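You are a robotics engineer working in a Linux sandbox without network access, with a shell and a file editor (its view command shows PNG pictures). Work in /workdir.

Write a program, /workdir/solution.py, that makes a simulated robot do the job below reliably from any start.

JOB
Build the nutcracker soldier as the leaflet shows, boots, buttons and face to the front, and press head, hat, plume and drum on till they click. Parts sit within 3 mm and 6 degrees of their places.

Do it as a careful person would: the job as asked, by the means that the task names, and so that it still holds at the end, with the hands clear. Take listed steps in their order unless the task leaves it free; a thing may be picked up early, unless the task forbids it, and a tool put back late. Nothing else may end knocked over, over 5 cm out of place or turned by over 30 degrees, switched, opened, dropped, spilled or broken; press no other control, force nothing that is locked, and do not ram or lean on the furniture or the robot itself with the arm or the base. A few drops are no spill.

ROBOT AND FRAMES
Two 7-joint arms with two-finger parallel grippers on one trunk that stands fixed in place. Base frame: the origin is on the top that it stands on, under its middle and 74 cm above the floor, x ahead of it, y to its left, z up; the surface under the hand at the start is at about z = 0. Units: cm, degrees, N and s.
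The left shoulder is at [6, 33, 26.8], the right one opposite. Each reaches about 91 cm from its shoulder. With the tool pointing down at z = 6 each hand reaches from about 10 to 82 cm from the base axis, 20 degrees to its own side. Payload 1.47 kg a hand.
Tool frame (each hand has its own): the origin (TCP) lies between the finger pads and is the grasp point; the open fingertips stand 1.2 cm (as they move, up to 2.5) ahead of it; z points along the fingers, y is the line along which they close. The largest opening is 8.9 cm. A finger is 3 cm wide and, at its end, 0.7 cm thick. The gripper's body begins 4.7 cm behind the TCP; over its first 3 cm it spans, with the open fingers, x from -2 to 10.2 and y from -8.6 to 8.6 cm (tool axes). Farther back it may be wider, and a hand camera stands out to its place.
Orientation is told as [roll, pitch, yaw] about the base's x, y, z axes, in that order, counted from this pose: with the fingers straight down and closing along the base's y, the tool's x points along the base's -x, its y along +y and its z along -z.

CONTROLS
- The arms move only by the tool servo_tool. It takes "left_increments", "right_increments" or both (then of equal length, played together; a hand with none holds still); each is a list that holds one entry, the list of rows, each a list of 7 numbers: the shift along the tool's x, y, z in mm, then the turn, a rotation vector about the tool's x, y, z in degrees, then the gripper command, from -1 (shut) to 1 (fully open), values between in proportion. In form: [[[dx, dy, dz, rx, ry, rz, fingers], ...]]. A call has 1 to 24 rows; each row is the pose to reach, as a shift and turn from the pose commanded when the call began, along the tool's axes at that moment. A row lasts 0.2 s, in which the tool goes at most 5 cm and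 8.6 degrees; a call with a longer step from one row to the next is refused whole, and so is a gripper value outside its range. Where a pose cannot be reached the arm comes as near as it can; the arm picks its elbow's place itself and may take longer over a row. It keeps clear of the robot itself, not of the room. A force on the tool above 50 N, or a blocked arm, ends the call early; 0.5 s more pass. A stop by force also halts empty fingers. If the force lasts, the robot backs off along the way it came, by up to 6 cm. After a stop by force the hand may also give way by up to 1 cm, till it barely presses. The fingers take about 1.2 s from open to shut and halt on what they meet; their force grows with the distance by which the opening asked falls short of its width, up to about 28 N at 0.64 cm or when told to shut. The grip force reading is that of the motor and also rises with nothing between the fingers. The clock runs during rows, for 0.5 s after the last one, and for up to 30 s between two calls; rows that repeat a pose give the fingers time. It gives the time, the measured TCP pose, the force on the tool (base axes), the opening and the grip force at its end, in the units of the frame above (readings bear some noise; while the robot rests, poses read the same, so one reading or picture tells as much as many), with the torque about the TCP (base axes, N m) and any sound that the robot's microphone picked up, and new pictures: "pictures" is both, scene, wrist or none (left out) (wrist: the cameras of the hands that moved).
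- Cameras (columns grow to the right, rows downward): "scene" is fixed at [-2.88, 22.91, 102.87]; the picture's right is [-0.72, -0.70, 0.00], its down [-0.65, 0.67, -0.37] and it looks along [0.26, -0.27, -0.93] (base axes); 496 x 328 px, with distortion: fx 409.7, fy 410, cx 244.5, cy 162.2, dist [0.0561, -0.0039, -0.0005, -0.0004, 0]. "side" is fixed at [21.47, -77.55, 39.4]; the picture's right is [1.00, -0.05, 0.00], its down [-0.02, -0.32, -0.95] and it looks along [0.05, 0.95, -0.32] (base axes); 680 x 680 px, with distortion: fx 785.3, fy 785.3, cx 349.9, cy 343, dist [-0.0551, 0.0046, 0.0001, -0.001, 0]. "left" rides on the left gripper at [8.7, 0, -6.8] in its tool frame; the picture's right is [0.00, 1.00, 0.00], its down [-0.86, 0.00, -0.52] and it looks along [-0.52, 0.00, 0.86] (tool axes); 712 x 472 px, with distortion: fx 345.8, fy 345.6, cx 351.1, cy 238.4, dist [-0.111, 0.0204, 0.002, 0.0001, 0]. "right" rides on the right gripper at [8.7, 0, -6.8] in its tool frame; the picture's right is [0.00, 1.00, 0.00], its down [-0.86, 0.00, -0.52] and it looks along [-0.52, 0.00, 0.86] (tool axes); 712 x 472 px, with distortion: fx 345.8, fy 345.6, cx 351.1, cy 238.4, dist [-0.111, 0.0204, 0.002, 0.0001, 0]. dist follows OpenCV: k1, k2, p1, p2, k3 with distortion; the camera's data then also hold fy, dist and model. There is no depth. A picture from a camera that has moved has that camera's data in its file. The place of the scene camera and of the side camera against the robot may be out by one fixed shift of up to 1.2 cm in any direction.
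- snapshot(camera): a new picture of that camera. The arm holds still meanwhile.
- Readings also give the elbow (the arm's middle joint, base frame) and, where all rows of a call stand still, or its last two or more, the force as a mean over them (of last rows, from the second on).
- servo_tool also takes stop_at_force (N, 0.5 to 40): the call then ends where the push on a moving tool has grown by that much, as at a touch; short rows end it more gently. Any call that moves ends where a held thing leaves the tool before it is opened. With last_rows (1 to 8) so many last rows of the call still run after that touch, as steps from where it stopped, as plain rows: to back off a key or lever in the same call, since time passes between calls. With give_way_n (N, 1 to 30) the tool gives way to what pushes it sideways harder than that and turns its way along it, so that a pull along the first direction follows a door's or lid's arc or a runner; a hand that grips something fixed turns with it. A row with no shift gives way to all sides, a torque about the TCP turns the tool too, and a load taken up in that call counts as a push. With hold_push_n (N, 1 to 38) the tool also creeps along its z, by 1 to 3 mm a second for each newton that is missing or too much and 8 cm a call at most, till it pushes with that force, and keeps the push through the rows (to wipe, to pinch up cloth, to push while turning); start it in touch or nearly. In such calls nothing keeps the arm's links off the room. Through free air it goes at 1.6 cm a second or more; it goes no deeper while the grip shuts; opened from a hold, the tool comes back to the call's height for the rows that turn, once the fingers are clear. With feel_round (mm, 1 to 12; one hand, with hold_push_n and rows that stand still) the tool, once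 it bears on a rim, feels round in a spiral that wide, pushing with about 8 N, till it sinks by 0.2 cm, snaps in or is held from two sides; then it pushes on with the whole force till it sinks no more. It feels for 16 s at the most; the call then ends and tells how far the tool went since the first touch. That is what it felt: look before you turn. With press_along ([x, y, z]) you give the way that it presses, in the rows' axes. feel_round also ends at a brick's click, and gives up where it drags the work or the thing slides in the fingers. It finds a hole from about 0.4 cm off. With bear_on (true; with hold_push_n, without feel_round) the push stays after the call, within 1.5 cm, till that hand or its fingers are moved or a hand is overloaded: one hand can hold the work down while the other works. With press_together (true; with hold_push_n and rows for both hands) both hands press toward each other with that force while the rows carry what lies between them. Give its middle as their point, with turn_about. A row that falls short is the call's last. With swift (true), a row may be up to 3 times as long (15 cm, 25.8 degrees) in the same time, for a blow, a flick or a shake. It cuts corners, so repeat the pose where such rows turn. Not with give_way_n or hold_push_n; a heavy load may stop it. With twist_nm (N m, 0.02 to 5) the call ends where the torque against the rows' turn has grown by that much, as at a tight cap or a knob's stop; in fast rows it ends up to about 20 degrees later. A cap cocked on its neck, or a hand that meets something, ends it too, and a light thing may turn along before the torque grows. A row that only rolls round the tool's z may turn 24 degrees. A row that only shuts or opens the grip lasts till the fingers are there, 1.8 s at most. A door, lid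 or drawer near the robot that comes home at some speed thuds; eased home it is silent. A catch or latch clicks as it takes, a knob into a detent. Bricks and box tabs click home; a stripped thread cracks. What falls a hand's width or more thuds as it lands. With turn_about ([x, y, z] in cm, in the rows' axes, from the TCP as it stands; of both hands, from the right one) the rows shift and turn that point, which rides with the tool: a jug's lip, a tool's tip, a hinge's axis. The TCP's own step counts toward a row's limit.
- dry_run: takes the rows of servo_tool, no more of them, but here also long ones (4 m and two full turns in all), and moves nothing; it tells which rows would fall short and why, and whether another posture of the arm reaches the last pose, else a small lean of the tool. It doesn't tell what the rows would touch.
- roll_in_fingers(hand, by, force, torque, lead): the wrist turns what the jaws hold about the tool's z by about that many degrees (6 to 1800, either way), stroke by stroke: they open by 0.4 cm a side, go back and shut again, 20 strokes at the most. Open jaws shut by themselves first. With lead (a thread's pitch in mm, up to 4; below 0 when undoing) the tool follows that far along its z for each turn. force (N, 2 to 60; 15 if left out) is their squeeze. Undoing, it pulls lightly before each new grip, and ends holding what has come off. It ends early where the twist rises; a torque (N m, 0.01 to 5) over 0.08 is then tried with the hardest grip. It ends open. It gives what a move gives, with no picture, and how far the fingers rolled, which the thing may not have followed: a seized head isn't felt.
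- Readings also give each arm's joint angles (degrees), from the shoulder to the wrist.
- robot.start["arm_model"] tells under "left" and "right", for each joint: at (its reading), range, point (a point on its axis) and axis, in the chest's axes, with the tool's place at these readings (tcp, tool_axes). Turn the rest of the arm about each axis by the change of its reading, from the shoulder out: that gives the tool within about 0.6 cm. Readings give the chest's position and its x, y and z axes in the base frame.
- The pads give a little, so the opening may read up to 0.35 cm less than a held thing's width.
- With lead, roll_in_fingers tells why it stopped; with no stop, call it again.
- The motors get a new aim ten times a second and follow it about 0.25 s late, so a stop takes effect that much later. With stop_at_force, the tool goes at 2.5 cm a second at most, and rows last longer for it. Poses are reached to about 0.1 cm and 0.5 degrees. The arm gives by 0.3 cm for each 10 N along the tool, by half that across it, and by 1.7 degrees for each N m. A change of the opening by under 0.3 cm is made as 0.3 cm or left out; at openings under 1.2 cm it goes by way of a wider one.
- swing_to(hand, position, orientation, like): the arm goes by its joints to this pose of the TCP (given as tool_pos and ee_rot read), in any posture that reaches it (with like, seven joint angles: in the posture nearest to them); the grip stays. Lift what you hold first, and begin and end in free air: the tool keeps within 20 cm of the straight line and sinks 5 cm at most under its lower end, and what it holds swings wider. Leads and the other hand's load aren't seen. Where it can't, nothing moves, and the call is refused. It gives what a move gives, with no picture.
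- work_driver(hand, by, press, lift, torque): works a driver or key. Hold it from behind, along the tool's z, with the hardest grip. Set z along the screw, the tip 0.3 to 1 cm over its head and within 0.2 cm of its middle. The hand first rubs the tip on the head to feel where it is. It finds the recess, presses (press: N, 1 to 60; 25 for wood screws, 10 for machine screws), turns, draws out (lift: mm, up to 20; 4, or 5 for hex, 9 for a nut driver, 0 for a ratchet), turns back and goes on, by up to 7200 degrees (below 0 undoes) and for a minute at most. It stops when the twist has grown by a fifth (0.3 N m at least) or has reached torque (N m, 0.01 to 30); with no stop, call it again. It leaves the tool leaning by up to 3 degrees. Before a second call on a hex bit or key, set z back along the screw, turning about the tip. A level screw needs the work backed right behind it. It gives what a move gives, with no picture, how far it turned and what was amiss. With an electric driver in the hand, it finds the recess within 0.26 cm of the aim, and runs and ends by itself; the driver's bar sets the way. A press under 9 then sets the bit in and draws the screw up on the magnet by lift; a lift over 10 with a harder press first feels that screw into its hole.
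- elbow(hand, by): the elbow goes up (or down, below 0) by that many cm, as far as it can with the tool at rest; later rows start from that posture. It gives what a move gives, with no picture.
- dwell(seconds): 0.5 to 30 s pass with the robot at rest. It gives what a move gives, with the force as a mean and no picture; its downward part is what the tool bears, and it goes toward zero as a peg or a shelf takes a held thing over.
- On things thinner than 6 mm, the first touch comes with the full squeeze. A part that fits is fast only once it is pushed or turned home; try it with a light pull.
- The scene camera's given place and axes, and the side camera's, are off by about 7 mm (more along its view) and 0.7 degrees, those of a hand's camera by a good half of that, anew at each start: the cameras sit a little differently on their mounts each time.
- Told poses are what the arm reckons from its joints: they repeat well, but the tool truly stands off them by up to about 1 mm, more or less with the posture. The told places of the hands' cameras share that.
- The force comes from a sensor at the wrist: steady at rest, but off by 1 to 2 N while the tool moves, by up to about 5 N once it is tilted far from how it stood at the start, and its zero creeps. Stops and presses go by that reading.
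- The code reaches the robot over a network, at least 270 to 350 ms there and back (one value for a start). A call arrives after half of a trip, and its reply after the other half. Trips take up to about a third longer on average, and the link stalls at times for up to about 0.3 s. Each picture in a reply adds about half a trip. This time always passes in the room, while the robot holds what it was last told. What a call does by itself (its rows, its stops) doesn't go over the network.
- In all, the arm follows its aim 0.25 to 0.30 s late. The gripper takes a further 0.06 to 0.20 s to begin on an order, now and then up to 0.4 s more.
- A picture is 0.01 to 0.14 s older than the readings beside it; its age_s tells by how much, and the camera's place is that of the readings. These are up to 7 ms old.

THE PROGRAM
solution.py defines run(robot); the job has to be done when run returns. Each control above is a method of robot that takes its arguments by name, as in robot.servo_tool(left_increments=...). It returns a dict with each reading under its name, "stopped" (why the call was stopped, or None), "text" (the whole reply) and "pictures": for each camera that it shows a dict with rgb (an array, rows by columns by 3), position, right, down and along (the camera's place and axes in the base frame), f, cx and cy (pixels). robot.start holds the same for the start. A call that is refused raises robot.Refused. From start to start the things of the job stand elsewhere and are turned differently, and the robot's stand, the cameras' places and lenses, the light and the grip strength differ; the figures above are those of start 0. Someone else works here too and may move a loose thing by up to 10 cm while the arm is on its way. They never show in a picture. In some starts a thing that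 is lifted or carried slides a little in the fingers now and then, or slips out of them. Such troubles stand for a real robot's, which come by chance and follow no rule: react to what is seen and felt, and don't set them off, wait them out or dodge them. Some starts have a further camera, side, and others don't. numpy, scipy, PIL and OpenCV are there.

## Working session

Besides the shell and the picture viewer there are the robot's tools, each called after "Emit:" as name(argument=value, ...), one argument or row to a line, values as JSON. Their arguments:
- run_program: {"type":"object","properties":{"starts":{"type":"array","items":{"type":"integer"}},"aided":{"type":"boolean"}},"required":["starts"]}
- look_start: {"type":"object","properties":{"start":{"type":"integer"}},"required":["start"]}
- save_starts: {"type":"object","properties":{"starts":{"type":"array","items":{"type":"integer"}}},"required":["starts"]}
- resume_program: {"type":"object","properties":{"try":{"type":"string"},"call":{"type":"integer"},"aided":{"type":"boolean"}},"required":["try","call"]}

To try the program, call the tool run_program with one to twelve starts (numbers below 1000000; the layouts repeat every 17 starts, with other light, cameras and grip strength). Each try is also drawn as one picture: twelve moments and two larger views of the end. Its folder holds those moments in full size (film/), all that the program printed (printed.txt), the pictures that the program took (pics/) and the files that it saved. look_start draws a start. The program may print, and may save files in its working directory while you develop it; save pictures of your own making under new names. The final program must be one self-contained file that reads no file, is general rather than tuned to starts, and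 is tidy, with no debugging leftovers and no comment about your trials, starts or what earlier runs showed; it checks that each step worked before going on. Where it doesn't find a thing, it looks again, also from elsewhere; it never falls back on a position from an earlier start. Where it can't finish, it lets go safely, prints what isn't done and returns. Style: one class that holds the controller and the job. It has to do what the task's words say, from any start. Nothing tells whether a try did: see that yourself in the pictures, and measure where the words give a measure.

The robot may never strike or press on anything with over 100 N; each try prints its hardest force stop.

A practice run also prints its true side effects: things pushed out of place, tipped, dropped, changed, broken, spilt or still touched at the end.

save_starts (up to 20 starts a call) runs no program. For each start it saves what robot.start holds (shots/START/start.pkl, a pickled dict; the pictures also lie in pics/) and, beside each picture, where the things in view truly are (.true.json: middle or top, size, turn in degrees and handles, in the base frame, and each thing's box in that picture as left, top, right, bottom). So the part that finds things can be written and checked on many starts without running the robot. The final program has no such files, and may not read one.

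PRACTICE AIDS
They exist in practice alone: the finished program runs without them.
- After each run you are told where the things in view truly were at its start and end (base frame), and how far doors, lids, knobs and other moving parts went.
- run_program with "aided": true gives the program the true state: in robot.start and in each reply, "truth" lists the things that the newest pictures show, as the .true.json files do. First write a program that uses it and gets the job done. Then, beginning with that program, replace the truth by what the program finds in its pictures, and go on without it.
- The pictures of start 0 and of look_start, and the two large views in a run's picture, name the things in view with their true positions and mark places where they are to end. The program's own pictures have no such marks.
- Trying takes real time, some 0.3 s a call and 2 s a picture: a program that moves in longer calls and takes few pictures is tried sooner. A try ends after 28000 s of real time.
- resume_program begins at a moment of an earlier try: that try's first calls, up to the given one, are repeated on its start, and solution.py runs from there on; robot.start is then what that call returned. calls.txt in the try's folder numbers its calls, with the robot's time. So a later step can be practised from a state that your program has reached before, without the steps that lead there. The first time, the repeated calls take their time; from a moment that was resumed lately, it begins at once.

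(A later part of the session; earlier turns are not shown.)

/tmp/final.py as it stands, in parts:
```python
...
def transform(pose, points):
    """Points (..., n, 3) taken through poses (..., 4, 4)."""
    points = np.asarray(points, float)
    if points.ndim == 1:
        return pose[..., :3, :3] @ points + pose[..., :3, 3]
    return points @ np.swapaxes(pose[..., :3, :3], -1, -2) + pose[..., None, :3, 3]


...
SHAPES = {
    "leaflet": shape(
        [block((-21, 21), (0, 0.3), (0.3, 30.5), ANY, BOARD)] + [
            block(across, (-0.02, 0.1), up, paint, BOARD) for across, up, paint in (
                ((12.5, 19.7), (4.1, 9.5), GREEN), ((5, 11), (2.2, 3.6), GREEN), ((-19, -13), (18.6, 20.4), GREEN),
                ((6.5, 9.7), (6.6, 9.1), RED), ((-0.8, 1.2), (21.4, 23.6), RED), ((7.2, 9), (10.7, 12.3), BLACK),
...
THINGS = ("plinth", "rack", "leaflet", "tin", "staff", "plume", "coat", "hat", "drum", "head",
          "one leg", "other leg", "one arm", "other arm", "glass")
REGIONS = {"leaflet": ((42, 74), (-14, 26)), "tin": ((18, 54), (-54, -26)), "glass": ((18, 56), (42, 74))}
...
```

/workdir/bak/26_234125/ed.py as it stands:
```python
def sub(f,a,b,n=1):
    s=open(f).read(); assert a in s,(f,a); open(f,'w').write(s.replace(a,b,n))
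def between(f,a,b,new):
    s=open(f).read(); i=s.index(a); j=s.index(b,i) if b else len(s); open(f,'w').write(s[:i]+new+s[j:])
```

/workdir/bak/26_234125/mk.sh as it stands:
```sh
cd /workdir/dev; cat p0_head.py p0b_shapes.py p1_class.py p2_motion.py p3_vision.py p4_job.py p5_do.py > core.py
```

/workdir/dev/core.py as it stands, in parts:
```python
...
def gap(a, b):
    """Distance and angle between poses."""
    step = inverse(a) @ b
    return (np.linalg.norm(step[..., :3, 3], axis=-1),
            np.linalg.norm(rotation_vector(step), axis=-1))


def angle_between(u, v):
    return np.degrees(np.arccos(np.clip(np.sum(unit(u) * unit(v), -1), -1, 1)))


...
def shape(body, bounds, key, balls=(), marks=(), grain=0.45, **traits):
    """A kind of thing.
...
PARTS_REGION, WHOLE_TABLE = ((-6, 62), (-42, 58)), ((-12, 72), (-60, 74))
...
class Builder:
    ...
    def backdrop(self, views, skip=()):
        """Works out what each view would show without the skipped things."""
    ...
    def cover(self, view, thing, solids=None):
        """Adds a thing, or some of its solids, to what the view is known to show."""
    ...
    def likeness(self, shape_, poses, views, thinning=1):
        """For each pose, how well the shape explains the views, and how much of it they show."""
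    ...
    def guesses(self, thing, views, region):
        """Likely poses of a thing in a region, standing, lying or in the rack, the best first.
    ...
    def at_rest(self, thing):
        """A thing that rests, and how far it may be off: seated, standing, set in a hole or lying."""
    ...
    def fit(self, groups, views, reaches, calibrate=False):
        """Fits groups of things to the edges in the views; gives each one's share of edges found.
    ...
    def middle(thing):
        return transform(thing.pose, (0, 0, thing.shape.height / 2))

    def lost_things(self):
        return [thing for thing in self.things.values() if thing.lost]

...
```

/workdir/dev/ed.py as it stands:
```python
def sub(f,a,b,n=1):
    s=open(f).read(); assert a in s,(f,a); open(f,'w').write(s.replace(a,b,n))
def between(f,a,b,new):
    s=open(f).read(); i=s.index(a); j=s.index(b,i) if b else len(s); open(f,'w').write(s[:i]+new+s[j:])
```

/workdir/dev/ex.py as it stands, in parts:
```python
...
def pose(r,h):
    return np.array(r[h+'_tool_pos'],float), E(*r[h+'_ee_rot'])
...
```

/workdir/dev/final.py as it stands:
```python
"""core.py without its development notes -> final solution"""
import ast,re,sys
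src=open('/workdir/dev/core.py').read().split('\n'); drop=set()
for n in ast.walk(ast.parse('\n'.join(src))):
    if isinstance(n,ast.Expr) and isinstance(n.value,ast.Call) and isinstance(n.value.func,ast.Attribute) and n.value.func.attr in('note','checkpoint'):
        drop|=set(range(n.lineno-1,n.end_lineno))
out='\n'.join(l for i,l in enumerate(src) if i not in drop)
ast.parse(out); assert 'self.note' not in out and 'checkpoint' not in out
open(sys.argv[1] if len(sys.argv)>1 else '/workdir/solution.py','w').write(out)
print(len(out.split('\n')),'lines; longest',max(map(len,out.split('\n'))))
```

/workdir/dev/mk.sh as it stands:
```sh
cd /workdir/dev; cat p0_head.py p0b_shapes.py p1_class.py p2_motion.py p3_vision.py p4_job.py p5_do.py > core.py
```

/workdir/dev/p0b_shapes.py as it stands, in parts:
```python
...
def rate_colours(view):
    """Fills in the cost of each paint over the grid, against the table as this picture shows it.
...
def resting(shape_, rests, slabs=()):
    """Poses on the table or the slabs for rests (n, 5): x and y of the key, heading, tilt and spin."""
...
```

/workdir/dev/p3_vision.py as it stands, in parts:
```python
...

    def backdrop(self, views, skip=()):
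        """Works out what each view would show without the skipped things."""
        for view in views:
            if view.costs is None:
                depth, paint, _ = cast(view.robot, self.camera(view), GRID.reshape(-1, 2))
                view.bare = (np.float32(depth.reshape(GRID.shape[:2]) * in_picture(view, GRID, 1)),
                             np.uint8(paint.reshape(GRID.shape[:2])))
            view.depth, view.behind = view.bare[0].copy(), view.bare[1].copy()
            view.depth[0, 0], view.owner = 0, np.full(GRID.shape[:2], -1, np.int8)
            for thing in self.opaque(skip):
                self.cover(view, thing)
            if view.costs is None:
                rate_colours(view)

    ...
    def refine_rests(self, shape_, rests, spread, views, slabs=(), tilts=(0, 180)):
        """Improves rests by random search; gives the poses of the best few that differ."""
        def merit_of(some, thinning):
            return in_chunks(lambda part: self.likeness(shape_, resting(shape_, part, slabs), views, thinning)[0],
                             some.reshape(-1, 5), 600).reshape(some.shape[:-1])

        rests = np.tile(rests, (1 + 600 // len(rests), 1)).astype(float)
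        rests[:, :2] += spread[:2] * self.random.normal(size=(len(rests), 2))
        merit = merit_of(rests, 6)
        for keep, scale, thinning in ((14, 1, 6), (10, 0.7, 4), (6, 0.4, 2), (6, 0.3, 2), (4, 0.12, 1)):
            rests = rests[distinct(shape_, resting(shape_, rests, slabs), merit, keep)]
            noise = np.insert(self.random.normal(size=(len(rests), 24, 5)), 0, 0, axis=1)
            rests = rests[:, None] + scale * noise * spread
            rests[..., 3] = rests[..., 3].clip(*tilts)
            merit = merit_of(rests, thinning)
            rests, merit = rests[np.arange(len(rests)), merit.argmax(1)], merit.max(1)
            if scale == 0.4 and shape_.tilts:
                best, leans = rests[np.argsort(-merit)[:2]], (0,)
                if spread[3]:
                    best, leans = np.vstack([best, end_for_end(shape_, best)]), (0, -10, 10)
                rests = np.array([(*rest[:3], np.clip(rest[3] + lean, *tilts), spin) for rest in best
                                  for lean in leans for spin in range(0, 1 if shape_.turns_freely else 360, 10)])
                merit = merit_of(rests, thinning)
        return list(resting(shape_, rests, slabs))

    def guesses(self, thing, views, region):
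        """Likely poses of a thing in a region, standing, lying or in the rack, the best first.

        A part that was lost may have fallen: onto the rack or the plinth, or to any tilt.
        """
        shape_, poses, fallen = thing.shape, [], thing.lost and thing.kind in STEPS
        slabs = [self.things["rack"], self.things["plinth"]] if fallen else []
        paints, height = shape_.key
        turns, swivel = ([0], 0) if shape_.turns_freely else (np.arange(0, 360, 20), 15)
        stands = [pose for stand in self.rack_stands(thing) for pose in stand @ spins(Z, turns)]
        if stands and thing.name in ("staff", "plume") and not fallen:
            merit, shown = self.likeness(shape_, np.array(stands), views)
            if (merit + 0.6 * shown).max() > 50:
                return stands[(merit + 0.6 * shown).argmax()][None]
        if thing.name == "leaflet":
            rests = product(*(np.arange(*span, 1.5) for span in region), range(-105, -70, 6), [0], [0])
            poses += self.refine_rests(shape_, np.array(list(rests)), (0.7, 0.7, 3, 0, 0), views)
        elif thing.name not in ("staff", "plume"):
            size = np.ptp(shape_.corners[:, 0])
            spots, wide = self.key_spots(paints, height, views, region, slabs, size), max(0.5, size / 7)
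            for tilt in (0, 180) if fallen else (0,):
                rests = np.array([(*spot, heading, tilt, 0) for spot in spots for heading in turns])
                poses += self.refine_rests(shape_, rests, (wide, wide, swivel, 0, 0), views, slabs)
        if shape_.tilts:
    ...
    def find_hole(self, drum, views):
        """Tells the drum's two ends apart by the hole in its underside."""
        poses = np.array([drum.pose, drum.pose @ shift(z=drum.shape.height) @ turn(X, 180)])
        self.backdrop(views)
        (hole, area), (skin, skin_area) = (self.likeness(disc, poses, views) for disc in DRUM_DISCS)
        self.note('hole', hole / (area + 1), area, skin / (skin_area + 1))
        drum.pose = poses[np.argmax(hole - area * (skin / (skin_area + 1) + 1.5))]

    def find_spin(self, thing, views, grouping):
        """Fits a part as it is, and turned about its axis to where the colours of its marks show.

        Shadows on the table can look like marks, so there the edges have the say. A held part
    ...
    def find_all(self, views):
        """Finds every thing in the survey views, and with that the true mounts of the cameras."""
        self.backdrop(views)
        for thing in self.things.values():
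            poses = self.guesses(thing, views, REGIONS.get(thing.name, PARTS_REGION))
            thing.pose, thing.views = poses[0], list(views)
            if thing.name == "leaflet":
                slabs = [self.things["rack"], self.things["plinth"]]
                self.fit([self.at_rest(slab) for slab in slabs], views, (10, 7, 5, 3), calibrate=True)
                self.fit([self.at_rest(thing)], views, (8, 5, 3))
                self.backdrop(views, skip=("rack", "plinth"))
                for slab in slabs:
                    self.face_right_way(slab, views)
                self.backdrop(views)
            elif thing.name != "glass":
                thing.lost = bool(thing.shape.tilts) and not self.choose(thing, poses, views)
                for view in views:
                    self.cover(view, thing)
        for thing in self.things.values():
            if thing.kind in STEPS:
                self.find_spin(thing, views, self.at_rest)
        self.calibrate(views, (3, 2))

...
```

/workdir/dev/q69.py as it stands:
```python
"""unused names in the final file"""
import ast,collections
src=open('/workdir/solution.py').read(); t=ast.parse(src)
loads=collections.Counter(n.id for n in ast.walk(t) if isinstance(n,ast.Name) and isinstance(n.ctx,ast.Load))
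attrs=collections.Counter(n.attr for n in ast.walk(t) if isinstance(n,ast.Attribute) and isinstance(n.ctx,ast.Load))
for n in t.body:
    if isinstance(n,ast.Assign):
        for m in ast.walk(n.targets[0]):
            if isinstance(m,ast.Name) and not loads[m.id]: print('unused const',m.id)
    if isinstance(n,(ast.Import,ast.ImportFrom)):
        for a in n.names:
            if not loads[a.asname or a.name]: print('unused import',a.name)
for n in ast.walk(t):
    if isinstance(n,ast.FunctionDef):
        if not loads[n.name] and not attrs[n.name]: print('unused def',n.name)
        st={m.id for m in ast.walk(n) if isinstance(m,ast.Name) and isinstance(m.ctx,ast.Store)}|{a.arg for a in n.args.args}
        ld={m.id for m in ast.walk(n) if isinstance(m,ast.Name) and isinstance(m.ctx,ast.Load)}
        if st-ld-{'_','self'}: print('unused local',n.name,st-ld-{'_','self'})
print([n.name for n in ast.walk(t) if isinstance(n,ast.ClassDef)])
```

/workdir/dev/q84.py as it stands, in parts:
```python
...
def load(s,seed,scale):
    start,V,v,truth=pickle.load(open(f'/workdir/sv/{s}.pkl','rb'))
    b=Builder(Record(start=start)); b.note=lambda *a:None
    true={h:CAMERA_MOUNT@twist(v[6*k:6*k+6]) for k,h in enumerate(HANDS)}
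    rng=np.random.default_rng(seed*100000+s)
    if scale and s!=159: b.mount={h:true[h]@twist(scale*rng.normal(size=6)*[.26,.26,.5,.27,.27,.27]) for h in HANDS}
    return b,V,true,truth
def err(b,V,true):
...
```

```bash
cd /workdir/dev; export OMP_NUM_THREADS=1 OPENBLAS_NUM_THREADS=1; PYTHONPATH=. python - <<'EOF'
from ed import *
sub('p3_vision.py','views, (10, 7, 5, 3), calibrate=True)','views, (20, 14, 10, 7, 5, 3), calibrate=True)')
EOF
sh mk.sh; grep -n "def compare" -A22 tv.py; cat > q85.py <<'EOF'
from q84 import *
part=int(sys.argv[1]); S=sorted(int(f[:-4]) for f in os.listdir('/workdir/sv')); S.remove(159); S=([159]+S)[part::2]
R={}
for s in S:
    b,V,true,truth=load(s,2,1.7); t0=time.time()
    b.find_all(V)
    R[s]={t.name:(t.lost,t.pose) for t in b.things.values()}
    print(s,s%17,np.round(err(b,V,true),1),[t.name for t in b.lost_things()],'%.0fs'%(time.time()-t0),flush=True)
    pickle.dump(R,open(f'found{part}.pkl','wb'))
EOF
(timeout 570 python q85.py 0 > o0.txt 2>&1 &  timeout 570 python q85.py 1 > o1.txt 2>&1; wait); cat o0.txt o1.txt
```

```text
9:def compare(t,T):
10-    k=t.name.split()[-1]; c=centre(t); C=[q for q in T if kind_of(q['name'])==k]
11-    if not C: return None
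12-    q=min(C,key=lambda q:np.linalg.norm(c[:2]-q['centre'][:2])); d=c-q['centre']
13-    if k in('leaflet','glass','tin'): d[2]=0
14-    dy=0 if t.shape.turns_freely else wrap(np.degrees(np.arctan2(t.pose[1,0],t.pose[0,0]))-q['yaw'])
15-    return d,dy,angle_between(t.pose[:3,2],Z)-q['tilt'],q
16-def scene(b): return [one for t in b.opaque() for one in placed(t.shape.solids,t.pose)]
17-def overlay(b,v,names=None):
18-    im=v.rgb.copy(); sc=scene(b)+v.robot
19-    for t in b.things.values():
20-        if t.pose is None or names and t.name not in names: continue
21-        e=model_edges(placed(t.shape.solids,t.pose),sc,v,b.camera(v))
22-        for p in to_pixels(v,e.spots): cv2.circle(im,(int(p[0]*16),int(p[1]*16)),12,(0,255,255),-1,cv2.LINE_AA,4)
23-    return im
24-def load(name,tags=('survey',)):
25-    L=loadp(name); b=Builder(Record(start=L[0][1])); V=[]
26-    for t,r in L:
27-        if t in tags:
28-            for h,p in r.get('pictures',{}).items(): b.state=r; V.append(b.view_from(h,p))
29-    return b,V
30-if __name__=='__main__':
31-  for s in sys.argv[1:]:
159 6 [0.1 0.3] [] 16s
1 1 [0.1 0.1] [] 17s
3 3 [0.5 0.9] [] 15s
5 5 [0.2 0.3] [] 15s
7 7 [0.1 0.2] [] 15s
9 9 [0.4 0.7] [] 15s
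11 11 [0.3 0.4] [] 15s
13 13 [0.1 0.3] [] 16s
15 15 [0.3 0.6] [] 15s
101 16 [0.3 0.5] [] 14s
105 3 [0.3 0.2] [] 15s
107 5 [0.2 0.3] [] 16s
109 7 [0.2 0.2] [] 17s
111 9 [0.2 0.2] [] 16s
113 11 [0.2 0.4] [] 16s
115 13 [0.1 0.3] [] 16s
117 15 [0.2 0.3] [] 14s
119 0 [0.2 0.2] [] 14s
121 2 [0.3 0.4] [] 14s
123 4 [0.2 0.3] [] 14s
125 6 [0.2 0.3] [] 14s
127 8 [0.2 0.2] [] 14s
129 10 [0.2 0.3] [] 14s
131 12 [0.2 0.4] [] 14s
133 14 [0.3 0.3] [] 14s
1000 14 [0.1 0.2] [] 14s
1002 16 [0.3 0.3] [] 14s
1004 1 [0.3 0.3] [] 15s
1006 3 [0.2 0.3] [] 14s
1008 5 [0.3 0.2] [] 15s
1010 7 [0.3 0.3] [] 15s
1012 9 [0.1 0.3] [] 16s
1014 11 [0.3 0.3] [] 16s
1016 13 [0.2 0.3] [] 16s
1018 15 [0.1 0.2] [] 15s
1020 0 [0.2 0.2] [] 15s
1022 2 [0.1 0.4] [] 15s
0 0 [0.7 0.7] [] 16s
2 2 [0.3 0.2] [] 15s
4 4 [0.5 0.6] [] 15s
6 6 [0.1 0.3] [] 15s
8 8 [0.3 0.4] [] 17s
10 10 [0.3 0.6] [] 16s
12 12 [0.2 0.4] [] 15s
14 14 [0.3 0.2] [] 15s
16 16 [0.1 0.6] [] 15s
103 1 [0.2 0.5] [] 15s
106 4 [0.2 0.3] [] 14s
108 6 [0.3 0.2] [] 15s
110 8 [0.1 0.2] [] 15s
112 10 [0.1 0.2] [] 15s
114 12 [0.3 0.2] [] 15s
116 14 [0.3 0.3] [] 15s
118 16 [0.3 0.2] [] 15s
120 1 [0.2 0.3] [] 14s
122 3 [0.5 0.5] [] 14s
124 5 [0.2 0.2] [] 14s
126 7 [0.3 0.2] [] 15s
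128 9 [0.2 0.4] [] 14s
130 11 [0.7 0.7] [] 15s
132 13 [0.2 0.2] [] 15s
134 15 [0.4 0.6] [] 14s
1001 15 [0.3 0.2] [] 13s
1003 0 [0.2 0.3] [] 14s
1005 2 [0.2 0.6] [] 13s
1007 4 [0.2 0.4] [] 14s
1009 6 [0.1 0.4] [] 14s
1011 8 [0.4 0.3] [] 16s
1013 10 [0.2 0.3] [] 14s
1015 12 [0.4 0.3] [] 14s
1017 14 [0.3 0.3] [] 14s
1019 16 [0.1 0.1] [] 15s
1021 1 [0.3 0.5] [] 15s
1023 3 [0.4 1.2] [] 16s
1039 2 [0.3 0.3] [] 14s
```

```bash
cd /workdir/dev; export OMP_NUM_THREADS=1 OPENBLAS_NUM_THREADS=1; cat > q86.py <<'EOF'
from dev import *
R={**pickle.load(open('found0.pkl','rb')),**pickle.load(open('found1.pkl','rb'))}
for lay in range(17):
    S=[s for s in R if s%17==lay]; worst=[]
    for kind in SHAPES:
        names=[n for n in THINGS if n.split()[-1]==kind]
        P=np.array([sorted([transform(R[s][n][1],(0,0,SHAPES[kind].height/2)).tolist() for n in names],key=lambda p:p[0]+3.1*p[1]) for s in S])
        d=np.linalg.norm(P-np.median(P,0),axis=-1).max(1)
        if d.max()>(2.5 if kind in REGIONS else .35): worst.append((kind,S[d.argmax()],round(d.max(),2)))
    print(lay,len(S),worst)
EOF
python q86.py; python final.py; python q69.py; diff final_044.py ../solution.py
```

```text
0 4 []
1 5 []
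2 5 []
3 5 [('leaflet', 1006, np.float64(5.76))]
4 4 []
5 4 []
6 5 []
7 4 []
8 4 [('leaflet', 8, np.float64(5.39)), ('tin', 8, np.float64(3.5))]
9 4 [('tin', 128, np.float64(3.19))]
10 4 []
11 4 [('tin', 11, np.float64(3.17))]
12 4 [('glass', 1015, np.float64(3.56))]
13 4 []
14 5 [('glass', 14, np.float64(3.77))]
15 5 [('leaflet', 1001, np.float64(3.52)), ('glass', 1018, np.float64(3.29))]
16 5 [('tin', 16, np.float64(2.52))]
2468 lines; longest 120
unused local exposed {'row'}
unused def run
unused def __init__
['Builder']
1490c1490
<                 self.fit([self.at_rest(slab) for slab in slabs], views, (10, 7, 5, 3), calibrate=True)
---
>                 self.fit([self.at_rest(slab) for slab in slabs], views, (20, 14, 10, 7, 5, 3), calibrate=True)
```

```bash
cd /workdir/dev; export OMP_NUM_THREADS=1 OPENBLAS_NUM_THREADS=1; cat > q87.py <<'EOF'
from q84 import *
R={**pickle.load(open('found0.pkl','rb')),**pickle.load(open('found1.pkl','rb'))}
def pp(p): return np.array([*p[:2,3],np.degrees(np.arctan2(p[1,0],p[0,0]))])
ref={l:np.median([pp(R[s]['leaflet'][1]) for s in R if s%17==l],0) for l in range(17)}
print([(s,np.round(pp(R[s]['leaflet'][1])-ref[s%17],1).tolist()) for s in R if np.abs(pp(R[s]['leaflet'][1])-ref[s%17]).max()>.8]) if sys.argv[1]=='0' else 0
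part=int(sys.argv[1]); S=sorted(int(f[:-4]) for f in os.listdir('/workdir/sv'))[part::2]
for s in S:
  for scale in (0,1.7):
    b,V,true,truth=load(s,2,scale); b.backdrop(V); slabs=[b.things['plinth'],b.things['rack']]
    for t in slabs:
        t.pose=b.guesses(t,V,PARTS_REGION)[0]
        for v in V: b.cover(v,t)
    t=b.things['leaflet']; t.pose=b.guesses(t,V,REGIONS['leaflet'])[0]
    b.fit([b.at_rest(x) for x in slabs],V,(20,14,10,7,5,3),calibrate=True)
    sa=b.fit([b.at_rest(t)],V,(8,5,3))[0]; A=pp(t.pose)-ref[s%17]
    b.backdrop(V,skip=['leaflet']); t.pose=b.guesses(t,V,REGIONS['leaflet'])[0]
    sb=b.fit([b.at_rest(t)],V,(8,5,3))[0]; B=pp(t.pose)-ref[s%17]
    if max(np.abs(A).max(),np.abs(B).max())>.8: print(s,scale,np.round(A,1),'%.2f'%sa,np.round(B,1),'%.2f'%sb,flush=True)
print('done')
EOF
(timeout 570 python q87.py 0 > o0.txt 2>&1 &  timeout 570 python q87.py 1 > o1.txt 2>&1; wait); cat o0.txt o1.txt
```

```text
[(1, [0.2, -0.1, -3.1]), (117, [0.5, 0.0, -2.0]), (127, [0.4, 0.0, 2.3]), (131, [-0.1, -0.5, -2.6]), (1000, [1.0, -0.4, -2.4]), (1002, [0.5, 1.0, 1.0]), (1006, [5.2, -2.5, -23.6]), (1008, [-0.0, 0.3, 1.2]), (1012, [0.4, -0.6, -1.5]), (1018, [-0.3, 0.1, 1.3]), (8, [4.8, -2.5, -22.3]), (10, [0.3, -1.0, -0.0]), (14, [0.4, -0.3, -1.4]), (114, [-0.5, 0.2, 2.3]), (120, [0.7, 0.0, -3.6]), (126, [1.5, -0.2, -2.4]), (134, [-0.4, -0.1, 1.3]), (1001, [3.5, -0.3, -11.3]), (1005, [0.4, 0.3, 1.4]), (1017, [-1.1, 0.3, 0.6]), (1019, [-0.1, -0.0, -0.8]), (1023, [4.3, -3.7, -19.6])]
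8 1.7 [  4.8  -2.5 -22.3] 0.26 [-0.4  0.  -0.3] 0.68
10 1.7 [ 0.3 -1.  -0. ] 0.35 [-0.1  0.  -0.5] 0.66
12 0 [ 0.4 -0.5 -2.8] 0.41 [0.2 0.  0.2] 0.72
14 1.7 [ 0.4 -0.3 -1.4] 0.54 [0.  0.1 0.2] 0.73
103 0 [ 0.1  0.3 -1. ] 0.58 [-0.   0.4 -0.2] 0.67
114 0 [ 0.4 -0.2 -0.8] 0.52 [0.1 0.1 0.3] 0.76
114 1.7 [-0.5  0.2  2.3] 0.51 [0.1 0.1 0.3] 0.77
116 0 [-0.3 -0.   0.9] 0.66 [-0. -0. -0.] 0.70
120 1.7 [ 0.7  0.  -3.6] 0.41 [-0.   0.4 -0.2] 0.68
126 1.7 [ 1.5 -0.2 -2.4] 0.35 [0.  0.1 0. ] 0.66
134 0 [-0.4  0.4  1.3] 0.75 [-0.4  0.4  1.3] 0.74
134 1.7 [-0.4 -0.1  1.3] 0.68 [-0.4  0.4  1.2] 0.75
1000 1.7 [ 1.  -0.4 -2.4] 0.41 [-0.   0.2  0.2] 0.75
1002 1.7 [0.5 1.  1. ] 0.45 [-0.   0.  -0.6] 0.71
1006 1.7 [  5.2  -2.5 -23.6] 0.26 [-0.  -0.   0.1] 0.75
1008 1.7 [-0.   0.3  1.2] 0.40 [-0.  -0.3  0. ] 0.72
1012 1.7 [ 0.4 -0.6 -1.5] 0.50 [-0.1  0.1  0.3] 0.72
1018 0 [-0.3  0.5  1.4] 0.72 [-0.3  0.5  1.4] 0.72
1018 1.7 [-0.3  0.1  1.3] 0.60 [-0.3  0.4  1.3] 0.72
1051 0 [ 0.3 -0.1 -1.4] 0.55 [-0.1  0.1  0.3] 0.74
1051 1.7 [-0.5 -0.6 -2. ] 0.51 [-0.1  0.1  0.2] 0.76
1065 1.7 [ 0.4 -0.6 -1.3] 0.53 [ 0.1 -0.   0.1] 0.69
done
1 1.7 [ 0.2 -0.1 -3.1] 0.48 [ 0.1  0.4 -0.3] 0.68
9 0 [-0.   0.   0.8] 0.71 [ 0.  -0.   0.6] 0.68
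15 0 [-0.4  0.5  1.4] 0.71 [-0.4  0.5  1.4] 0.71
15 1.7 [-0.   0.3  0. ] 0.56 [-0.4  0.5  1.4] 0.71
101 0 [-0.  -0.1 -0.7] 0.69 [-0.  -0.1 -0.8] 0.64
101 1.7 [0.2 0.1 0. ] 0.53 [-0.  -0.1 -0.9] 0.63
117 0 [ 0.4  0.  -1.8] 0.52 [-0.4  0.3  1.3] 0.70
117 1.7 [ 0.5  0.  -2. ] 0.54 [-0.4  0.3  1.2] 0.71
127 0 [0.  0.  1.1] 0.50 [-0.4  0.  -0.4] 0.69
127 1.7 [0.4 0.  2.3] 0.35 [-0.3  0.  -0.3] 0.68
131 1.7 [-0.1 -0.5 -2.6] 0.49 [0.1 0.2 0.5] 0.77
1001 0 [-0.4  0.4  1.3] 0.72 [-0.4  0.4  1.3] 0.72
1001 1.7 [  3.5  -0.3 -11.3] 0.30 [-0.4  0.4  1.3] 0.72
1005 1.7 [0.4 0.3 1.4] 0.47 [0.1 0.1 0.1] 0.69
1017 1.7 [-1.1  0.3  0.6] 0.51 [-0.2  0.4  0.5] 0.74
1019 1.7 [-0.1 -0.  -0.8] 0.71 [-0.1  0.  -0.7] 0.71
1023 0 [ 0.4 -0.1 -1.1] 0.61 [-0.   0.2  0.4] 0.73
1023 1.7 [  4.3  -3.7 -19.6] 0.32 [-0.   0.2  0.4] 0.74
1039 0 [ 0. -0. -0.] 0.69 [0.2 0.  1. ] 0.52
1045 0 [0.1 0.1 1.7] 0.42 [-0.4 -0.1 -0.5] 0.72
1045 1.7 [ 0.2 -0.4 -2.8] 0.50 [-0.4 -0.1 -0.6] 0.72
1053 0 [-0.1 -0.1 -0.8] 0.72 [-0.1 -0.  -0.8] 0.71
1053 1.7 [-0.1 -0.  -0.7] 0.68 [-0.1 -0.  -0.8] 0.72
done
```

```bash
cd /workdir/dev; export OMP_NUM_THREADS=1 OPENBLAS_NUM_THREADS=1; PYTHONPATH=. python - <<'EOF'
from ed import *
sub('p3_vision.py','''        self.backdrop(views)
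        for thing in self.things.values():
            poses = self.guesses(thing, views, REGIONS.get(thing.name, PARTS_REGION))
            thing.pose, thing.views = poses[0], list(views)
            if thing.name == "leaflet":
                slabs = [self.things["rack"], self.things["plinth"]]
                self.fit([self.at_rest(slab) for slab in slabs], views, (20, 14, 10, 7, 5, 3), calibrate=True)
                self.fit(''','''        slabs = [self.things["rack"], self.things["plinth"]]
        self.backdrop(views)
        for thing in self.things.values():
            poses = self.guesses(thing, views, REGIONS.get(thing.name, PARTS_REGION))
            thing.pose, thing.views = poses[0], list(views)
            if thing.name == "rack":
                self.fit([self.at_rest(slab) for slab in slabs], views, (20, 14, 10, 7, 5, 3), calibrate=True)
                self.backdrop(views)
            elif thing.name == "leaflet":
                self.fit(''')
EOF
sh mk.sh; sed -i 's/b,V,true,truth=load(s,2,1.7)/b,V,true,truth=load(s,2,1.7)/; s/S=(\[159\]+S)\[part::2\]/S=([159,8,1006,1023,1001]+[x for x in S[::-1] if x not in (8,1006,1023,1001)])[part::2]/' q85.py
(timeout 570 python q85.py 0 > o0.txt 2>&1 &  timeout 570 python q85.py 1 > o1.txt 2>&1; wait); cat o0.txt o1.txt | awk '{printf "%s; ", $0}'; echo; cat >> q86.py <<'EOF'
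for lay in range(17):
    S=[s for s in R if s%17==lay]
    for n in ('plinth','rack','leaflet','coat','head'):
        a=max(gap(R[s][n][1],R[S[0]][n][1])[1] for s in S)
        if a>(2 if n in('plinth','rack','leaflet') else 12): print(lay,n,round(a,1))
EOF
python q86.py
```

```text
159 6 [0.1 0.3] ['other leg'] 14s; 1006 3 [0.2 0.2] [] 13s; 1001 15 [0.3 0.2] [] 13s; 1053 16 [0.5 0.7] [] 14s; 1050 13 [0.2 0.2] [] 15s; 1048 11 [0.2 0.3] [] 14s; 1045 8 [0.2 0.5] [] 17s; 1039 2 [0.4 0.3] [] 14s; 1022 2 [0.1 0.4] ['other leg'] 14s; 1020 0 [0.2 0.2] [] 14s; 1018 15 [0.1 0.2] [] 14s; 1016 13 [0.2 0.3] [] 14s; 1014 11 [0.3 0.3] [] 15s; 1012 9 [0.1 0.3] [] 14s; 1010 7 [0.3 0.3] [] 14s; 1008 5 [0.3 0.2] [] 14s; 1005 2 [0.2 0.6] [] 13s; 1003 0 [0.2 0.3] [] 14s; 1000 14 [0.1 0.2] [] 13s; 133 14 [0.3 0.3] [] 13s; 131 12 [0.2 0.4] [] 13s; 129 10 [0.2 0.2] [] 13s; 127 8 [0.2 0.2] [] 13s; 125 6 [0.2 0.3] [] 12s; 123 4 [0.2 0.3] [] 13s; 121 2 [0.3 0.4] [] 13s; 119 0 [0.2 0.2] [] 14s; 117 15 [0.2 0.3] [] 13s; 115 13 [0.1 0.3] [] 14s; 113 11 [0.2 0.4] [] 14s; 111 9 [0.2 0.2] [] 14s; 109 7 [0.2 0.2] [] 16s; 107 5 [0.2 0.3] [] 15s; 105 3 [0.3 0.2] [] 14s; 101 16 [0.3 0.5] [] 14s; 15 15 [0.3 0.6] [] 14s; 13 13 [0.1 0.3] [] 14s; 11 11 [0.3 0.4] [] 15s; 9 9 [0.4 0.7] [] 15s; 6 6 [0.1 0.3] [] 15s; 8 8 [0.3 0.4] [] 13s; 1023 3 [0.4 1.2] [] 14s; 1065 11 [0.2 0.3] [] 15s; 1051 14 [0.2 0.4] [] 13s; 1049 12 [0.2 0.2] [] 13s; 1046 9 [0.3 0.4] [] 14s; 1042 5 [0.4 0.2] [] 16s; 1038 1 [0.2 0.4] [] 15s; 1021 1 [0.3 0.5] [] 14s; 1019 16 [0.1 0.1] [] 15s; 1017 14 [0.3 0.3] [] 15s; 1015 12 [0.4 0.3] [] 15s; 1013 10 [0.2 0.3] [] 14s; 1011 8 [0.4 0.3] [] 15s; 1009 6 [0.2 0.4] ['other leg'] 14s; 1007 4 [0.2 0.4] [] 14s; 1004 1 [0.3 0.3] [] 14s; 1002 16 [0.3 0.3] [] 15s; 134 15 [0.4 0.6] [] 13s; 132 13 [0.2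 0.2] [] 15s; 130 11 [0.7 0.7] [] 14s; 128 9 [0.2 0.3] [] 14s; 126 7 [0.3 0.2] [] 13s; 124 5 [0.2 0.2] [] 13s; 122 3 [0.5 0.5] [] 14s; 120 1 [0.2 0.3] [] 14s; 118 16 [0.3 0.2] [] 13s; 116 14 [0.3 0.3] [] 13s; 114 12 [0.3 0.2] [] 14s; 112 10 [0.1 0.3] [] 13s; 110 8 [0.1 0.2] [] 15s; 108 6 [0.3 0.2] [] 15s; 106 4 [0.2 0.3] [] 14s; 103 1 [0.2 0.5] [] 16s; 16 16 [0.1 0.6] [] 14s; 14 14 [0.3 0.2] [] 14s; 12 12 [0.2 0.4] [] 14s; 10 10 [0.3 0.6] [] 14s; 7 7 [0.1 0.2] [] 15s; 5 5 [0.2 0.3] [] 15s; 
0 3 []
1 5 [('head', 120, np.float64(1.34))]
2 4 [('leg', 1022, np.float64(42.62))]
3 4 []
4 3 []
5 5 []
6 5 [('leg', 159, np.float64(46.58))]
7 4 []
8 5 [('tin', 8, np.float64(5.02))]
9 5 [('tin', 9, np.float64(4.16))]
10 4 []
11 6 [('tin', 11, np.float64(3.18))]
12 5 [('glass', 1015, np.float64(3.65))]
13 5 []
14 6 []
15 5 []
16 6 []
1 head 177.6
3 coat 55.2
5 coat 41.1
14 coat 87.7
15 coat 179.5
```

```bash
cd /workdir/dev; export OMP_NUM_THREADS=1 OPENBLAS_NUM_THREADS=1; cat > q88.py <<'EOF'
from q84 import *
for s in map(int,sys.argv[1:]):
    b,V,true,truth=load(s,2,1.7); print('==',s)
    ks=b.key_spots; cur=[None]; g=b.guesses
    def guesses(t,*a): cur[0]=t.name; return g(t,*a)
    b.guesses=guesses
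    def key(*a,**k):
        r=ks(*a,**k)
        if cur[0] in('other leg',): print('   spots',a[0],a[1],r.tolist())
        return r
    b.key_spots=key
    ch=b.choose
    def choose(t,poses,views):
        if t.name in('other leg',):
            print(t.name,[(np.round(transform(p,(0,0,t.shape.height/2)),1).tolist(),round(float(m))) for p,m in zip(poses,b.likeness(t.shape,poses,views)[0])])
            for p in poses:
                t.pose=p; sh=b.fit([b.at_rest(t)],views,(4,2))[0]; print('     ',b.middle(t),'%.2f'%sh,np.ravel(b.likeness(t.shape,t.pose[None],views)))
        return ch(t,poses,views)
    b.choose=choose
    b.find_all(V); print([t.name for t in b.lost_things()],b.things['leaflet'].pose[:2,3])
EOF
python q88.py 159 1022 1009
```

```text
== 159
   spots [4] 3.0 [[4.5, 10.5], [5.5, -1.0], [42.5, -10.0], [55.5, 14.0], [46.0, 57.5], [4.5, -6.0]]
   spots [4] 1.05 [[18.0, -25.0], [3.0, 10.0], [56.5, 12.5]]
other leg [([5.0, -0.1, 4.8], 240), ([5.0, 0.1, 4.8], 233), ([5.0, 0.0, 4.8], 221), ([54.4, 12.4, 2.8], 183)]
      [ 5.   -0.08  4.8 ] 0.00 [240.36 114.63]
      [4.99 0.08 4.8 ] 0.00 [233.11 111.25]
      [4.99 0.   4.8 ] 0.00 [221.3  101.18]
      [54.16 12.31  2.89] 0.48 [173.81 114.71]
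['other leg'] [50.11 -0.84]
== 1022
   spots [4] 3.0 [[26.5, 43.5], [-0.5, 48.0], [3.0, 55.5], [55.0, 55.5], [51.5, -10.5], [57.0, 18.0], [1.0, -28.5], [-2.0, -21.5]]
   spots [4] 1.05 [[26.0, 45.0], [-2.5, 49.5], [2.0, 57.5], [56.0, 57.5], [58.0, 17.0], [38.5, -18.5]]
other leg [([-3.2, 51.0, 2.6], 202), ([56.1, 15.2, 3.2], 194), ([-3.0, 50.7, 3.2], 183), ([-3.3, 51.0, 2.5], 182)]
      [-3.18 51.05  2.6 ] 0.00 [201.99 123.44]
      [56.29 15.11  3.22] 0.32 [186.47  86.97]
      [-2.96 50.7   3.16] 0.00 [182.61 115.59]
      [-3.28 50.97  2.48] 0.00 [181.95 118.28]
['other leg'] [59.42 -0.79]
== 1009
   spots [4] 3.0 [[4.5, 11.0], [45.5, 57.5], [42.0, -10.0], [1.0, 49.0], [5.5, 4.0], [55.0, 13.5], [6.5, 0.5], [53.5, 54.5]]
   spots [4] 1.05 [[18.0, -25.0], [3.0, 10.0], [-1.0, 49.5], [55.0, 57.0], [4.5, 2.0], [56.0, 12.5]]
other leg [([53.6, 12.7, 3.4], 98), ([55.5, 12.0, 4.8], 88), ([53.3, 12.7, 2.8], 83), ([54.0, 12.4, 3.3], 80)]
      [53.74 12.5   3.35] 0.88 [87.14 55.03]
      [55.57 12.17  4.8 ] 0.69 [70.91 57.93]
      [53.3  12.67  2.78] 0.78 [77.98 62.88]
      [54.07 12.31  3.3 ] 0.56 [76.12 43.8 ]
['other leg'] [49.99 -0.91]
```

```bash
cd /workdir/dev; grep -n "^def resting" -A62 p0b_shapes.py
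```

```text
464:def resting(shape_, rests, slabs=()):
465-    """Poses on the table or the slabs for rests (n, 5): x and y of the key, heading, tilt and spin."""
466-    poses = spins(Z, rests[:, 2]) @ spins(X, rests[:, 3]) @ spins(Z, rests[:, 4])
467-    poses[:, :2, 3] = rests[:, :2] - shape_.key[1] * poses[:, :2, 2]
468-    points = transform(poses, np.vstack([shape_.corners, shape_.points[::12]]) if slabs else shape_.corners)
469-    poses[:, 2, 3] = (floor_under(points, slabs) - points[..., 2]).max(1)
470-    return poses
471-
472-
473-def end_for_end(shape_, rests):
474-    """The rests in which a part takes the same room, with its ends exchanged."""
475-    to_middle = (shape_.points[:, 2].mean() - shape_.key[1]) * resting(shape_, rests)[:, :2, 2]
476-    return np.column_stack([rests[:, :2] + 2 * to_middle, rests[:, 2] + 180, 180 - rests[:, 3], rests[:, 4]])
477-
478-
```

```bash
cd /workdir/dev; export OMP_NUM_THREADS=1 OPENBLAS_NUM_THREADS=1; grep -n "^def distinct" -A18 p0*.py | cut -d- -f3-; cat > q89.py <<'EOF'
"""caches calibrated states for the search tests"""
from q84 import *
R={**pickle.load(open('found0.pkl','rb')),**pickle.load(open('found1.pkl','rb'))}
def ref(lay):
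    S=[s for s in R if s%17==lay and not any(l for l,_ in R[s].values()) and s!=120]
    return R[S[0]]
def state(s):
    b,V,true,truth=load(s,2,0); b.mount=dict(true)
    for n,(l,p) in (R[s] if s in R and not any(l for l,_ in R[s].values()) and s!=120 else ref(s%17)).items(): b.things[n].pose=p
    return b,V
def trial(b,V,name,seeds,lost=False):
    t=b.things[name]; true=t.pose; later=THINGS[THINGS.index(name):]
    if name=='one leg' or name=='one arm': later=[n for n in later if n!=name.replace('one','other')]
    b.backdrop(V,skip=later); out=[]; t.lost=lost
    for seed in seeds:
        b.random=np.random.default_rng(seed)
        P=b.guesses(t,V,WHOLE_TABLE if lost else PARTS_REGION)
        mid=lambda p:transform(p,(0,0,t.shape.height/2))
        ok=[np.linalg.norm(mid(p)-mid(true))<.8 and angle_between(p[:3,2],true[:3,2])<15 for p in P]
        out.append(any(ok))
    t.lost=False; t.pose=true
    return out
if __name__=='__main__':
    part=int(sys.argv[1]); S=[159,1022,1009,120,103,121,108,125,1005,1039,1038,1021,119,123,124,127,128,129,130,131,132,133,134,118,122,126][part::2]; tot=[]
    for s in S:
        b,V=state(s); t0=time.time(); res=[]
        for n in ('one leg','other leg','head'):
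            if b.things[n].pose[2,2]<.9:
                r=trial(b,V,n,range(6)); res.append((n,sum(r))); tot+=r
        print(s,s%17,res,'%.0fs'%(time.time()-t0),flush=True)
    print('total',sum(tot),len(tot))
EOF
(timeout 570 python q89.py 0 > o0.txt 2>&1 &  timeout 570 python q89.py 1 > o1.txt 2>&1; wait); cat o0.txt o1.txt
```

```text
p0b_shapes.py:444:def distinct(shape_, poses, merit, count):
    """The indices of the best poses that differ clearly from each other."""
    marks = transform(poses, [(0, 0, 0), (0, 0, shape_.height), (0, 0 if shape_.turns_freely else -2, 0)])
    chosen, merit = [], np.array(merit, float)
    while len(chosen) < count and np.isfinite(merit).any():
        chosen.append(merit.argmax())
        merit[np.linalg.norm(marks - marks[chosen[-1]], axis=2).max(1) < 1.2] = -np.inf
    return np.array(chosen)


def floor_under(points, slabs):
    """The height of the top that lies under each point: the table's or a slab's."""
    floor = np.zeros(points.shape[:-1])
    for slab in slabs:
        size = slab.shape.bounds[0].points.max(0)
        over = (np.abs(transform(inverse(slab.pose), points)[..., :2]) < size[:2] - 0.2).all(-1)
        floor = np.maximum(floor, size[2] * over)
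    return floor

159 6 [('other leg', 6), ('head', 6)] 9s
1009 6 [('other leg', 6), ('head', 6)] 9s
103 1 [('other leg', 6), ('head', 6)] 9s
108 6 [('other leg', 5), ('head', 6)] 9s
1005 2 [('other leg', 6), ('head', 6)] 9s
1038 1 [('other leg', 6), ('head', 6)] 9s
119 0 [('other leg', 6)] 4s
124 5 [('one leg', 6)] 4s
128 9 [('other leg', 6), ('head', 6)] 8s
130 11 [('one leg', 6), ('other leg', 6), ('head', 6)] 11s
132 13 [('other leg', 6), ('head', 6)] 9s
134 15 [('other leg', 6), ('head', 6)] 8s
122 3 [('other leg', 6), ('head', 6)] 8s
total 149 150
1022 2 [('other leg', 5), ('head', 6)] 9s
120 1 [('other leg', 6), ('head', 6)] 10s
121 2 [('other leg', 6), ('head', 6)] 9s
125 6 [('other leg', 6), ('head', 6)] 9s
1039 2 [('other leg', 6), ('head', 6)] 9s
1021 1 [('one leg', 6), ('head', 6)] 8s
123 4 [('one leg', 6)] 4s
127 8 [('one leg', 6), ('other leg', 6), ('head', 6)] 11s
129 10 [('other leg', 6), ('head', 6)] 8s
131 12 [('one leg', 6)] 4s
133 14 [('other leg', 6), ('head', 6)] 8s
118 16 [('one leg', 6), ('other leg', 6)] 7s
126 7 [('other leg', 6), ('head', 6)] 8s
total 149 150
```

```bash
cd /workdir/dev; export OMP_NUM_THREADS=1 OPENBLAS_NUM_THREADS=1; cat > q90.py <<'EOF'
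from q89 import *
import core
C=[0.0]
def distinct(shape_, poses, merit, count):
    marks = transform(poses, [(0, 0, 0), (0, 0, shape_.height), (0, 0 if shape_.turns_freely else -2, 0)])
    chosen, merit = [], np.array(merit, float)
    while len(chosen) < count and np.isfinite(merit).any():
        chosen.append(merit.argmax())
        apart = np.linalg.norm(marks - marks[chosen[-1]], axis=2)
        merit[apart[:,:2].mean(1) < shape_.height] -= C[0] * abs(merit[chosen[-1]]) * (count >= 10)
        merit[apart.max(1) < 1.2] = -np.inf
    return np.array(chosen)
core.distinct=distinct
part=int(sys.argv[1])
for s in [159,1022,1009,108,120,1005][part::2]:
    b,V=state(s); res=[]
    for c in (0,.1,.25):
        C[0]=c; res.append(sum(trial(b,V,'other leg' if s!=120 else 'head',range(10,50))))
    print(s,res,flush=True)
EOF
(timeout 570 python q90.py 0 > o0.txt 2>&1 &  timeout 570 python q90.py 1 > o1.txt 2>&1; wait); cat o0.txt o1.txt
```

```text
159 [40, 40, 40]
1009 [40, 40, 40]
120 [40, 40, 40]
1022 [35, 37, 36]
108 [40, 40, 40]
1005 [37, 39, 39]
```

```bash
cd /workdir/dev; export OMP_NUM_THREADS=1 OPENBLAS_NUM_THREADS=1; cat > q91.py <<'EOF'
from q89 import *
import core
C=[0.0,0]
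def distinct(shape_, poses, merit, count):
    marks = transform(poses, [(0, 0, 0), (0, 0, shape_.height), (0, 0 if shape_.turns_freely else -2, 0)])
    chosen, merit = [], np.array(merit, float)
    while len(chosen) < count and np.isfinite(merit).any():
        chosen.append(merit.argmax())
        apart = np.linalg.norm(marks - marks[chosen[-1]], axis=2)
        merit[apart[:,:2].mean(1) < shape_.height] -= C[0] * abs(merit[chosen[-1]]) * (count >= 10)
        merit[apart.max(1) < 1.2] = -np.inf
    return np.array(chosen)
core.distinct=distinct
part=int(sys.argv[1])
for s in [159,1022,1009,1005][part::2]:
    b,V=state(s); res=[]; true=dict(b.mount)
    b.mount=load(s,2,1.7)[0].mount; b.backdrop(V,skip=THINGS); b.mount=true
    for c in (0,.1,.25):
        C[0]=c; res.append(sum(trial(b,V,'other leg',range(10,50))))
    t=b.things['other leg']
    print(s,res,b.likeness(t.shape,t.pose[None],V),b.middle(t),angle_between(t.pose[:3,2],Z),flush=True)
EOF
(timeout 570 python q91.py 0 > o0.txt 2>&1 &  timeout 570 python q91.py 1 > o1.txt 2>&1; wait); cat o0.txt o1.txt
```

```text
159 [9, 15, 22] (array([821.84]), array([647.81])) [ 2.88 10.05  1.68] 100.23213609498788
1009 [9, 15, 15] (array([410.38]), array([390.46])) [ 2.88 10.05  1.68] 100.23213609498788
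1022 [36, 39, 38] (array([1604.48]), array([1193.48])) [25.99 45.78  1.66] 100.21467916219541
1005 [35, 39, 37] (array([1635.96]), array([1151.73])) [25.91 45.79  1.64] 100.24573477002443
```

```bash
cd /workdir/dev; export OMP_NUM_THREADS=1 OPENBLAS_NUM_THREADS=1; PYTHONPATH=. python - <<'EOF'
from ed import *
sub('p3_vision.py','''(20, 14, 10, 7, 5, 3), calibrate=True)
                self.backdrop(views)
''','''(20, 14, 10, 7, 5, 3), calibrate=True)
                self.backdrop(views, anew=True)
''')
sub('p3_vision.py','''    def backdrop(self, views, skip=()):
        """Works out what each view would show without the skipped things."""
        for view in views:
            if view.costs is None:
''','''    def backdrop(self, views, skip=(), anew=False):
        """Works out what each view would show without the skipped things; anew, the robot and the room too."""
        for view in views:
            fresh = anew or view.costs is None
            if fresh:
''')
sub('p3_vision.py','''            if view.costs is None:
                rate_colours(view)''','''            if fresh:
                rate_colours(view)''')
sub('p3_vision.py','''resting(shape_, rests, slabs), merit, keep)]''','''resting(shape_, rests, slabs), merit, keep, 0.1 * (scale > 0.5))]''')
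between('p0b_shapes.py','def distinct(','def floor_under','''def distinct(shape_, poses, merit, count, crowding=0.0):
    """The indices of the best poses that differ clearly from each other.

    With crowding, each one that is chosen counts by that share of its merit against its neighbours.
    """
    marks = transform(poses, [(0, 0, 0), (0, 0, shape_.height), (0, 0 if shape_.turns_freely else -2, 0)])
    chosen, merit = [], np.array(merit, float)
    while len(chosen) < count and np.isfinite(merit).any():
        chosen.append(merit.argmax())
        apart = np.linalg.norm(marks - marks[chosen[-1]], axis=2)
        merit[apart[:, :2].mean(1) < shape_.height] -= crowding * abs(merit.max())
        merit[apart.max(1) < 1.2] = -np.inf
    return np.array(chosen)


''')
EOF
sh mk.sh; (timeout 575 python q85.py 0 > o0.txt 2>&1 &  timeout 575 python q85.py 1 > o1.txt 2>&1; wait); cat o0.txt o1.txt | awk '{printf "%s; ", $0}'; echo; python q86.py
```

```text
159 6 [0.1 0.3] [] 15s; 1006 3 [0.2 0.3] [] 15s; 1001 15 [0.3 0.2] [] 15s; 1053 16 [0.5 0.7] [] 15s; 1050 13 [0.2 0.2] [] 15s; 1048 11 [0.2 0.3] [] 16s; 1045 8 [0.2 0.5] [] 18s; 1039 2 [0.4 0.3] [] 16s; 1022 2 [0.1 0.4] [] 16s; 1020 0 [0.2 0.2] [] 17s; 1018 15 [0.1 0.2] [] 15s; 1016 13 [0.2 0.3] [] 16s; 1014 11 [0.3 0.3] [] 15s; 1012 9 [0.1 0.3] [] 15s; 1010 7 [0.3 0.3] [] 16s; 1008 5 [0.3 0.2] [] 16s; 1005 2 [0.2 0.6] [] 15s; 1003 0 [0.2 0.3] [] 15s; 1000 14 [0.1 0.2] [] 15s; 133 14 [0.3 0.3] [] 15s; 131 12 [0.2 0.4] [] 14s; 129 10 [0.2 0.3] [] 14s; 127 8 [0.2 0.2] [] 16s; 125 6 [0.2 0.3] [] 16s; 123 4 [0.2 0.2] [] 15s; 121 2 [0.3 0.4] [] 14s; 119 0 [0.2 0.2] [] 15s; 117 15 [0.2 0.3] [] 14s; 115 13 [0.1 0.3] [] 15s; 113 11 [0.2 0.4] [] 14s; 111 9 [0.2 0.2] [] 14s; 109 7 [0.2 0.2] [] 15s; 107 5 [0.2 0.3] [] 15s; 105 3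 [0.3 0.2] [] 15s; 101 16 [0.3 0.5] [] 14s; 15 15 [0.3 0.6] [] 14s; 13 13 [0.1 0.3] [] 16s; 8 8 [0.3 0.4] [] 17s; 1023 3 [0.4 1.2] [] 16s; 1065 11 [0.2 0.3] [] 16s; 1051 14 [0.2 0.4] [] 15s; 1049 12 [0.2 0.2] [] 15s; 1046 9 [0.3 0.4] [] 16s; 1042 5 [0.4 0.2] [] 16s; 1038 1 [0.2 0.4] [] 15s; 1021 1 [0.3 0.5] [] 17s; 1019 16 [0.1 0.1] [] 16s; 1017 14 [0.3 0.3] [] 15s; 1015 12 [0.4 0.3] [] 17s; 1013 10 [0.2 0.3] [] 15s; 1011 8 [0.4 0.3] [] 15s; 1009 6 [0.1 0.4] [] 14s; 1007 4 [0.2 0.4] [] 15s; 1004 1 [0.3 0.3] [] 16s; 1002 16 [0.3 0.3] [] 15s; 134 15 [0.4 0.6] [] 14s; 132 13 [0.2 0.2] [] 16s; 130 11 [0.7 0.7] [] 16s; 128 9 [0.2 0.3] [] 15s; 126 7 [0.3 0.2] [] 15s; 124 5 [0.2 0.2] [] 16s; 122 3 [0.5 0.5] [] 15s; 120 1 [0.2 0.3] [] 15s; 118 16 [0.3 0.2] [] 15s; 116 14 [0.3 0.4] [] 14s; 114 12 [0.3 0.2] [] 14s; 112 10 [0.1 0.2] [] 14s; 110 8 [0.1 0.2] [] 15s; 108 6 [0.3 0.2] [] 15s; 106 4 [0.2 0.3] [] 14s; 103 1 [0.2 0.5] [] 14s; 16 16 [0.1 0.6] [] 14s; 14 14 [0.3 0.2] [] 14s; 12 12 [0.2 0.4] [] 14s; 10 10 [0.3 0.6] [] 14s; 
0 3 []
1 5 []
2 4 []
3 4 []
4 3 []
5 4 []
6 4 []
7 3 []
8 5 [('tin', 110, np.float64(4.11))]
9 4 []
10 4 []
11 5 []
12 5 []
13 5 [('glass', 13, np.float64(3.25))]
14 6 [('tin', 1017, np.float64(2.52))]
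15 5 []
16 6 []
0 coat 60.5
5 coat 49.3
14 coat 82.4
15 coat 179.5
```

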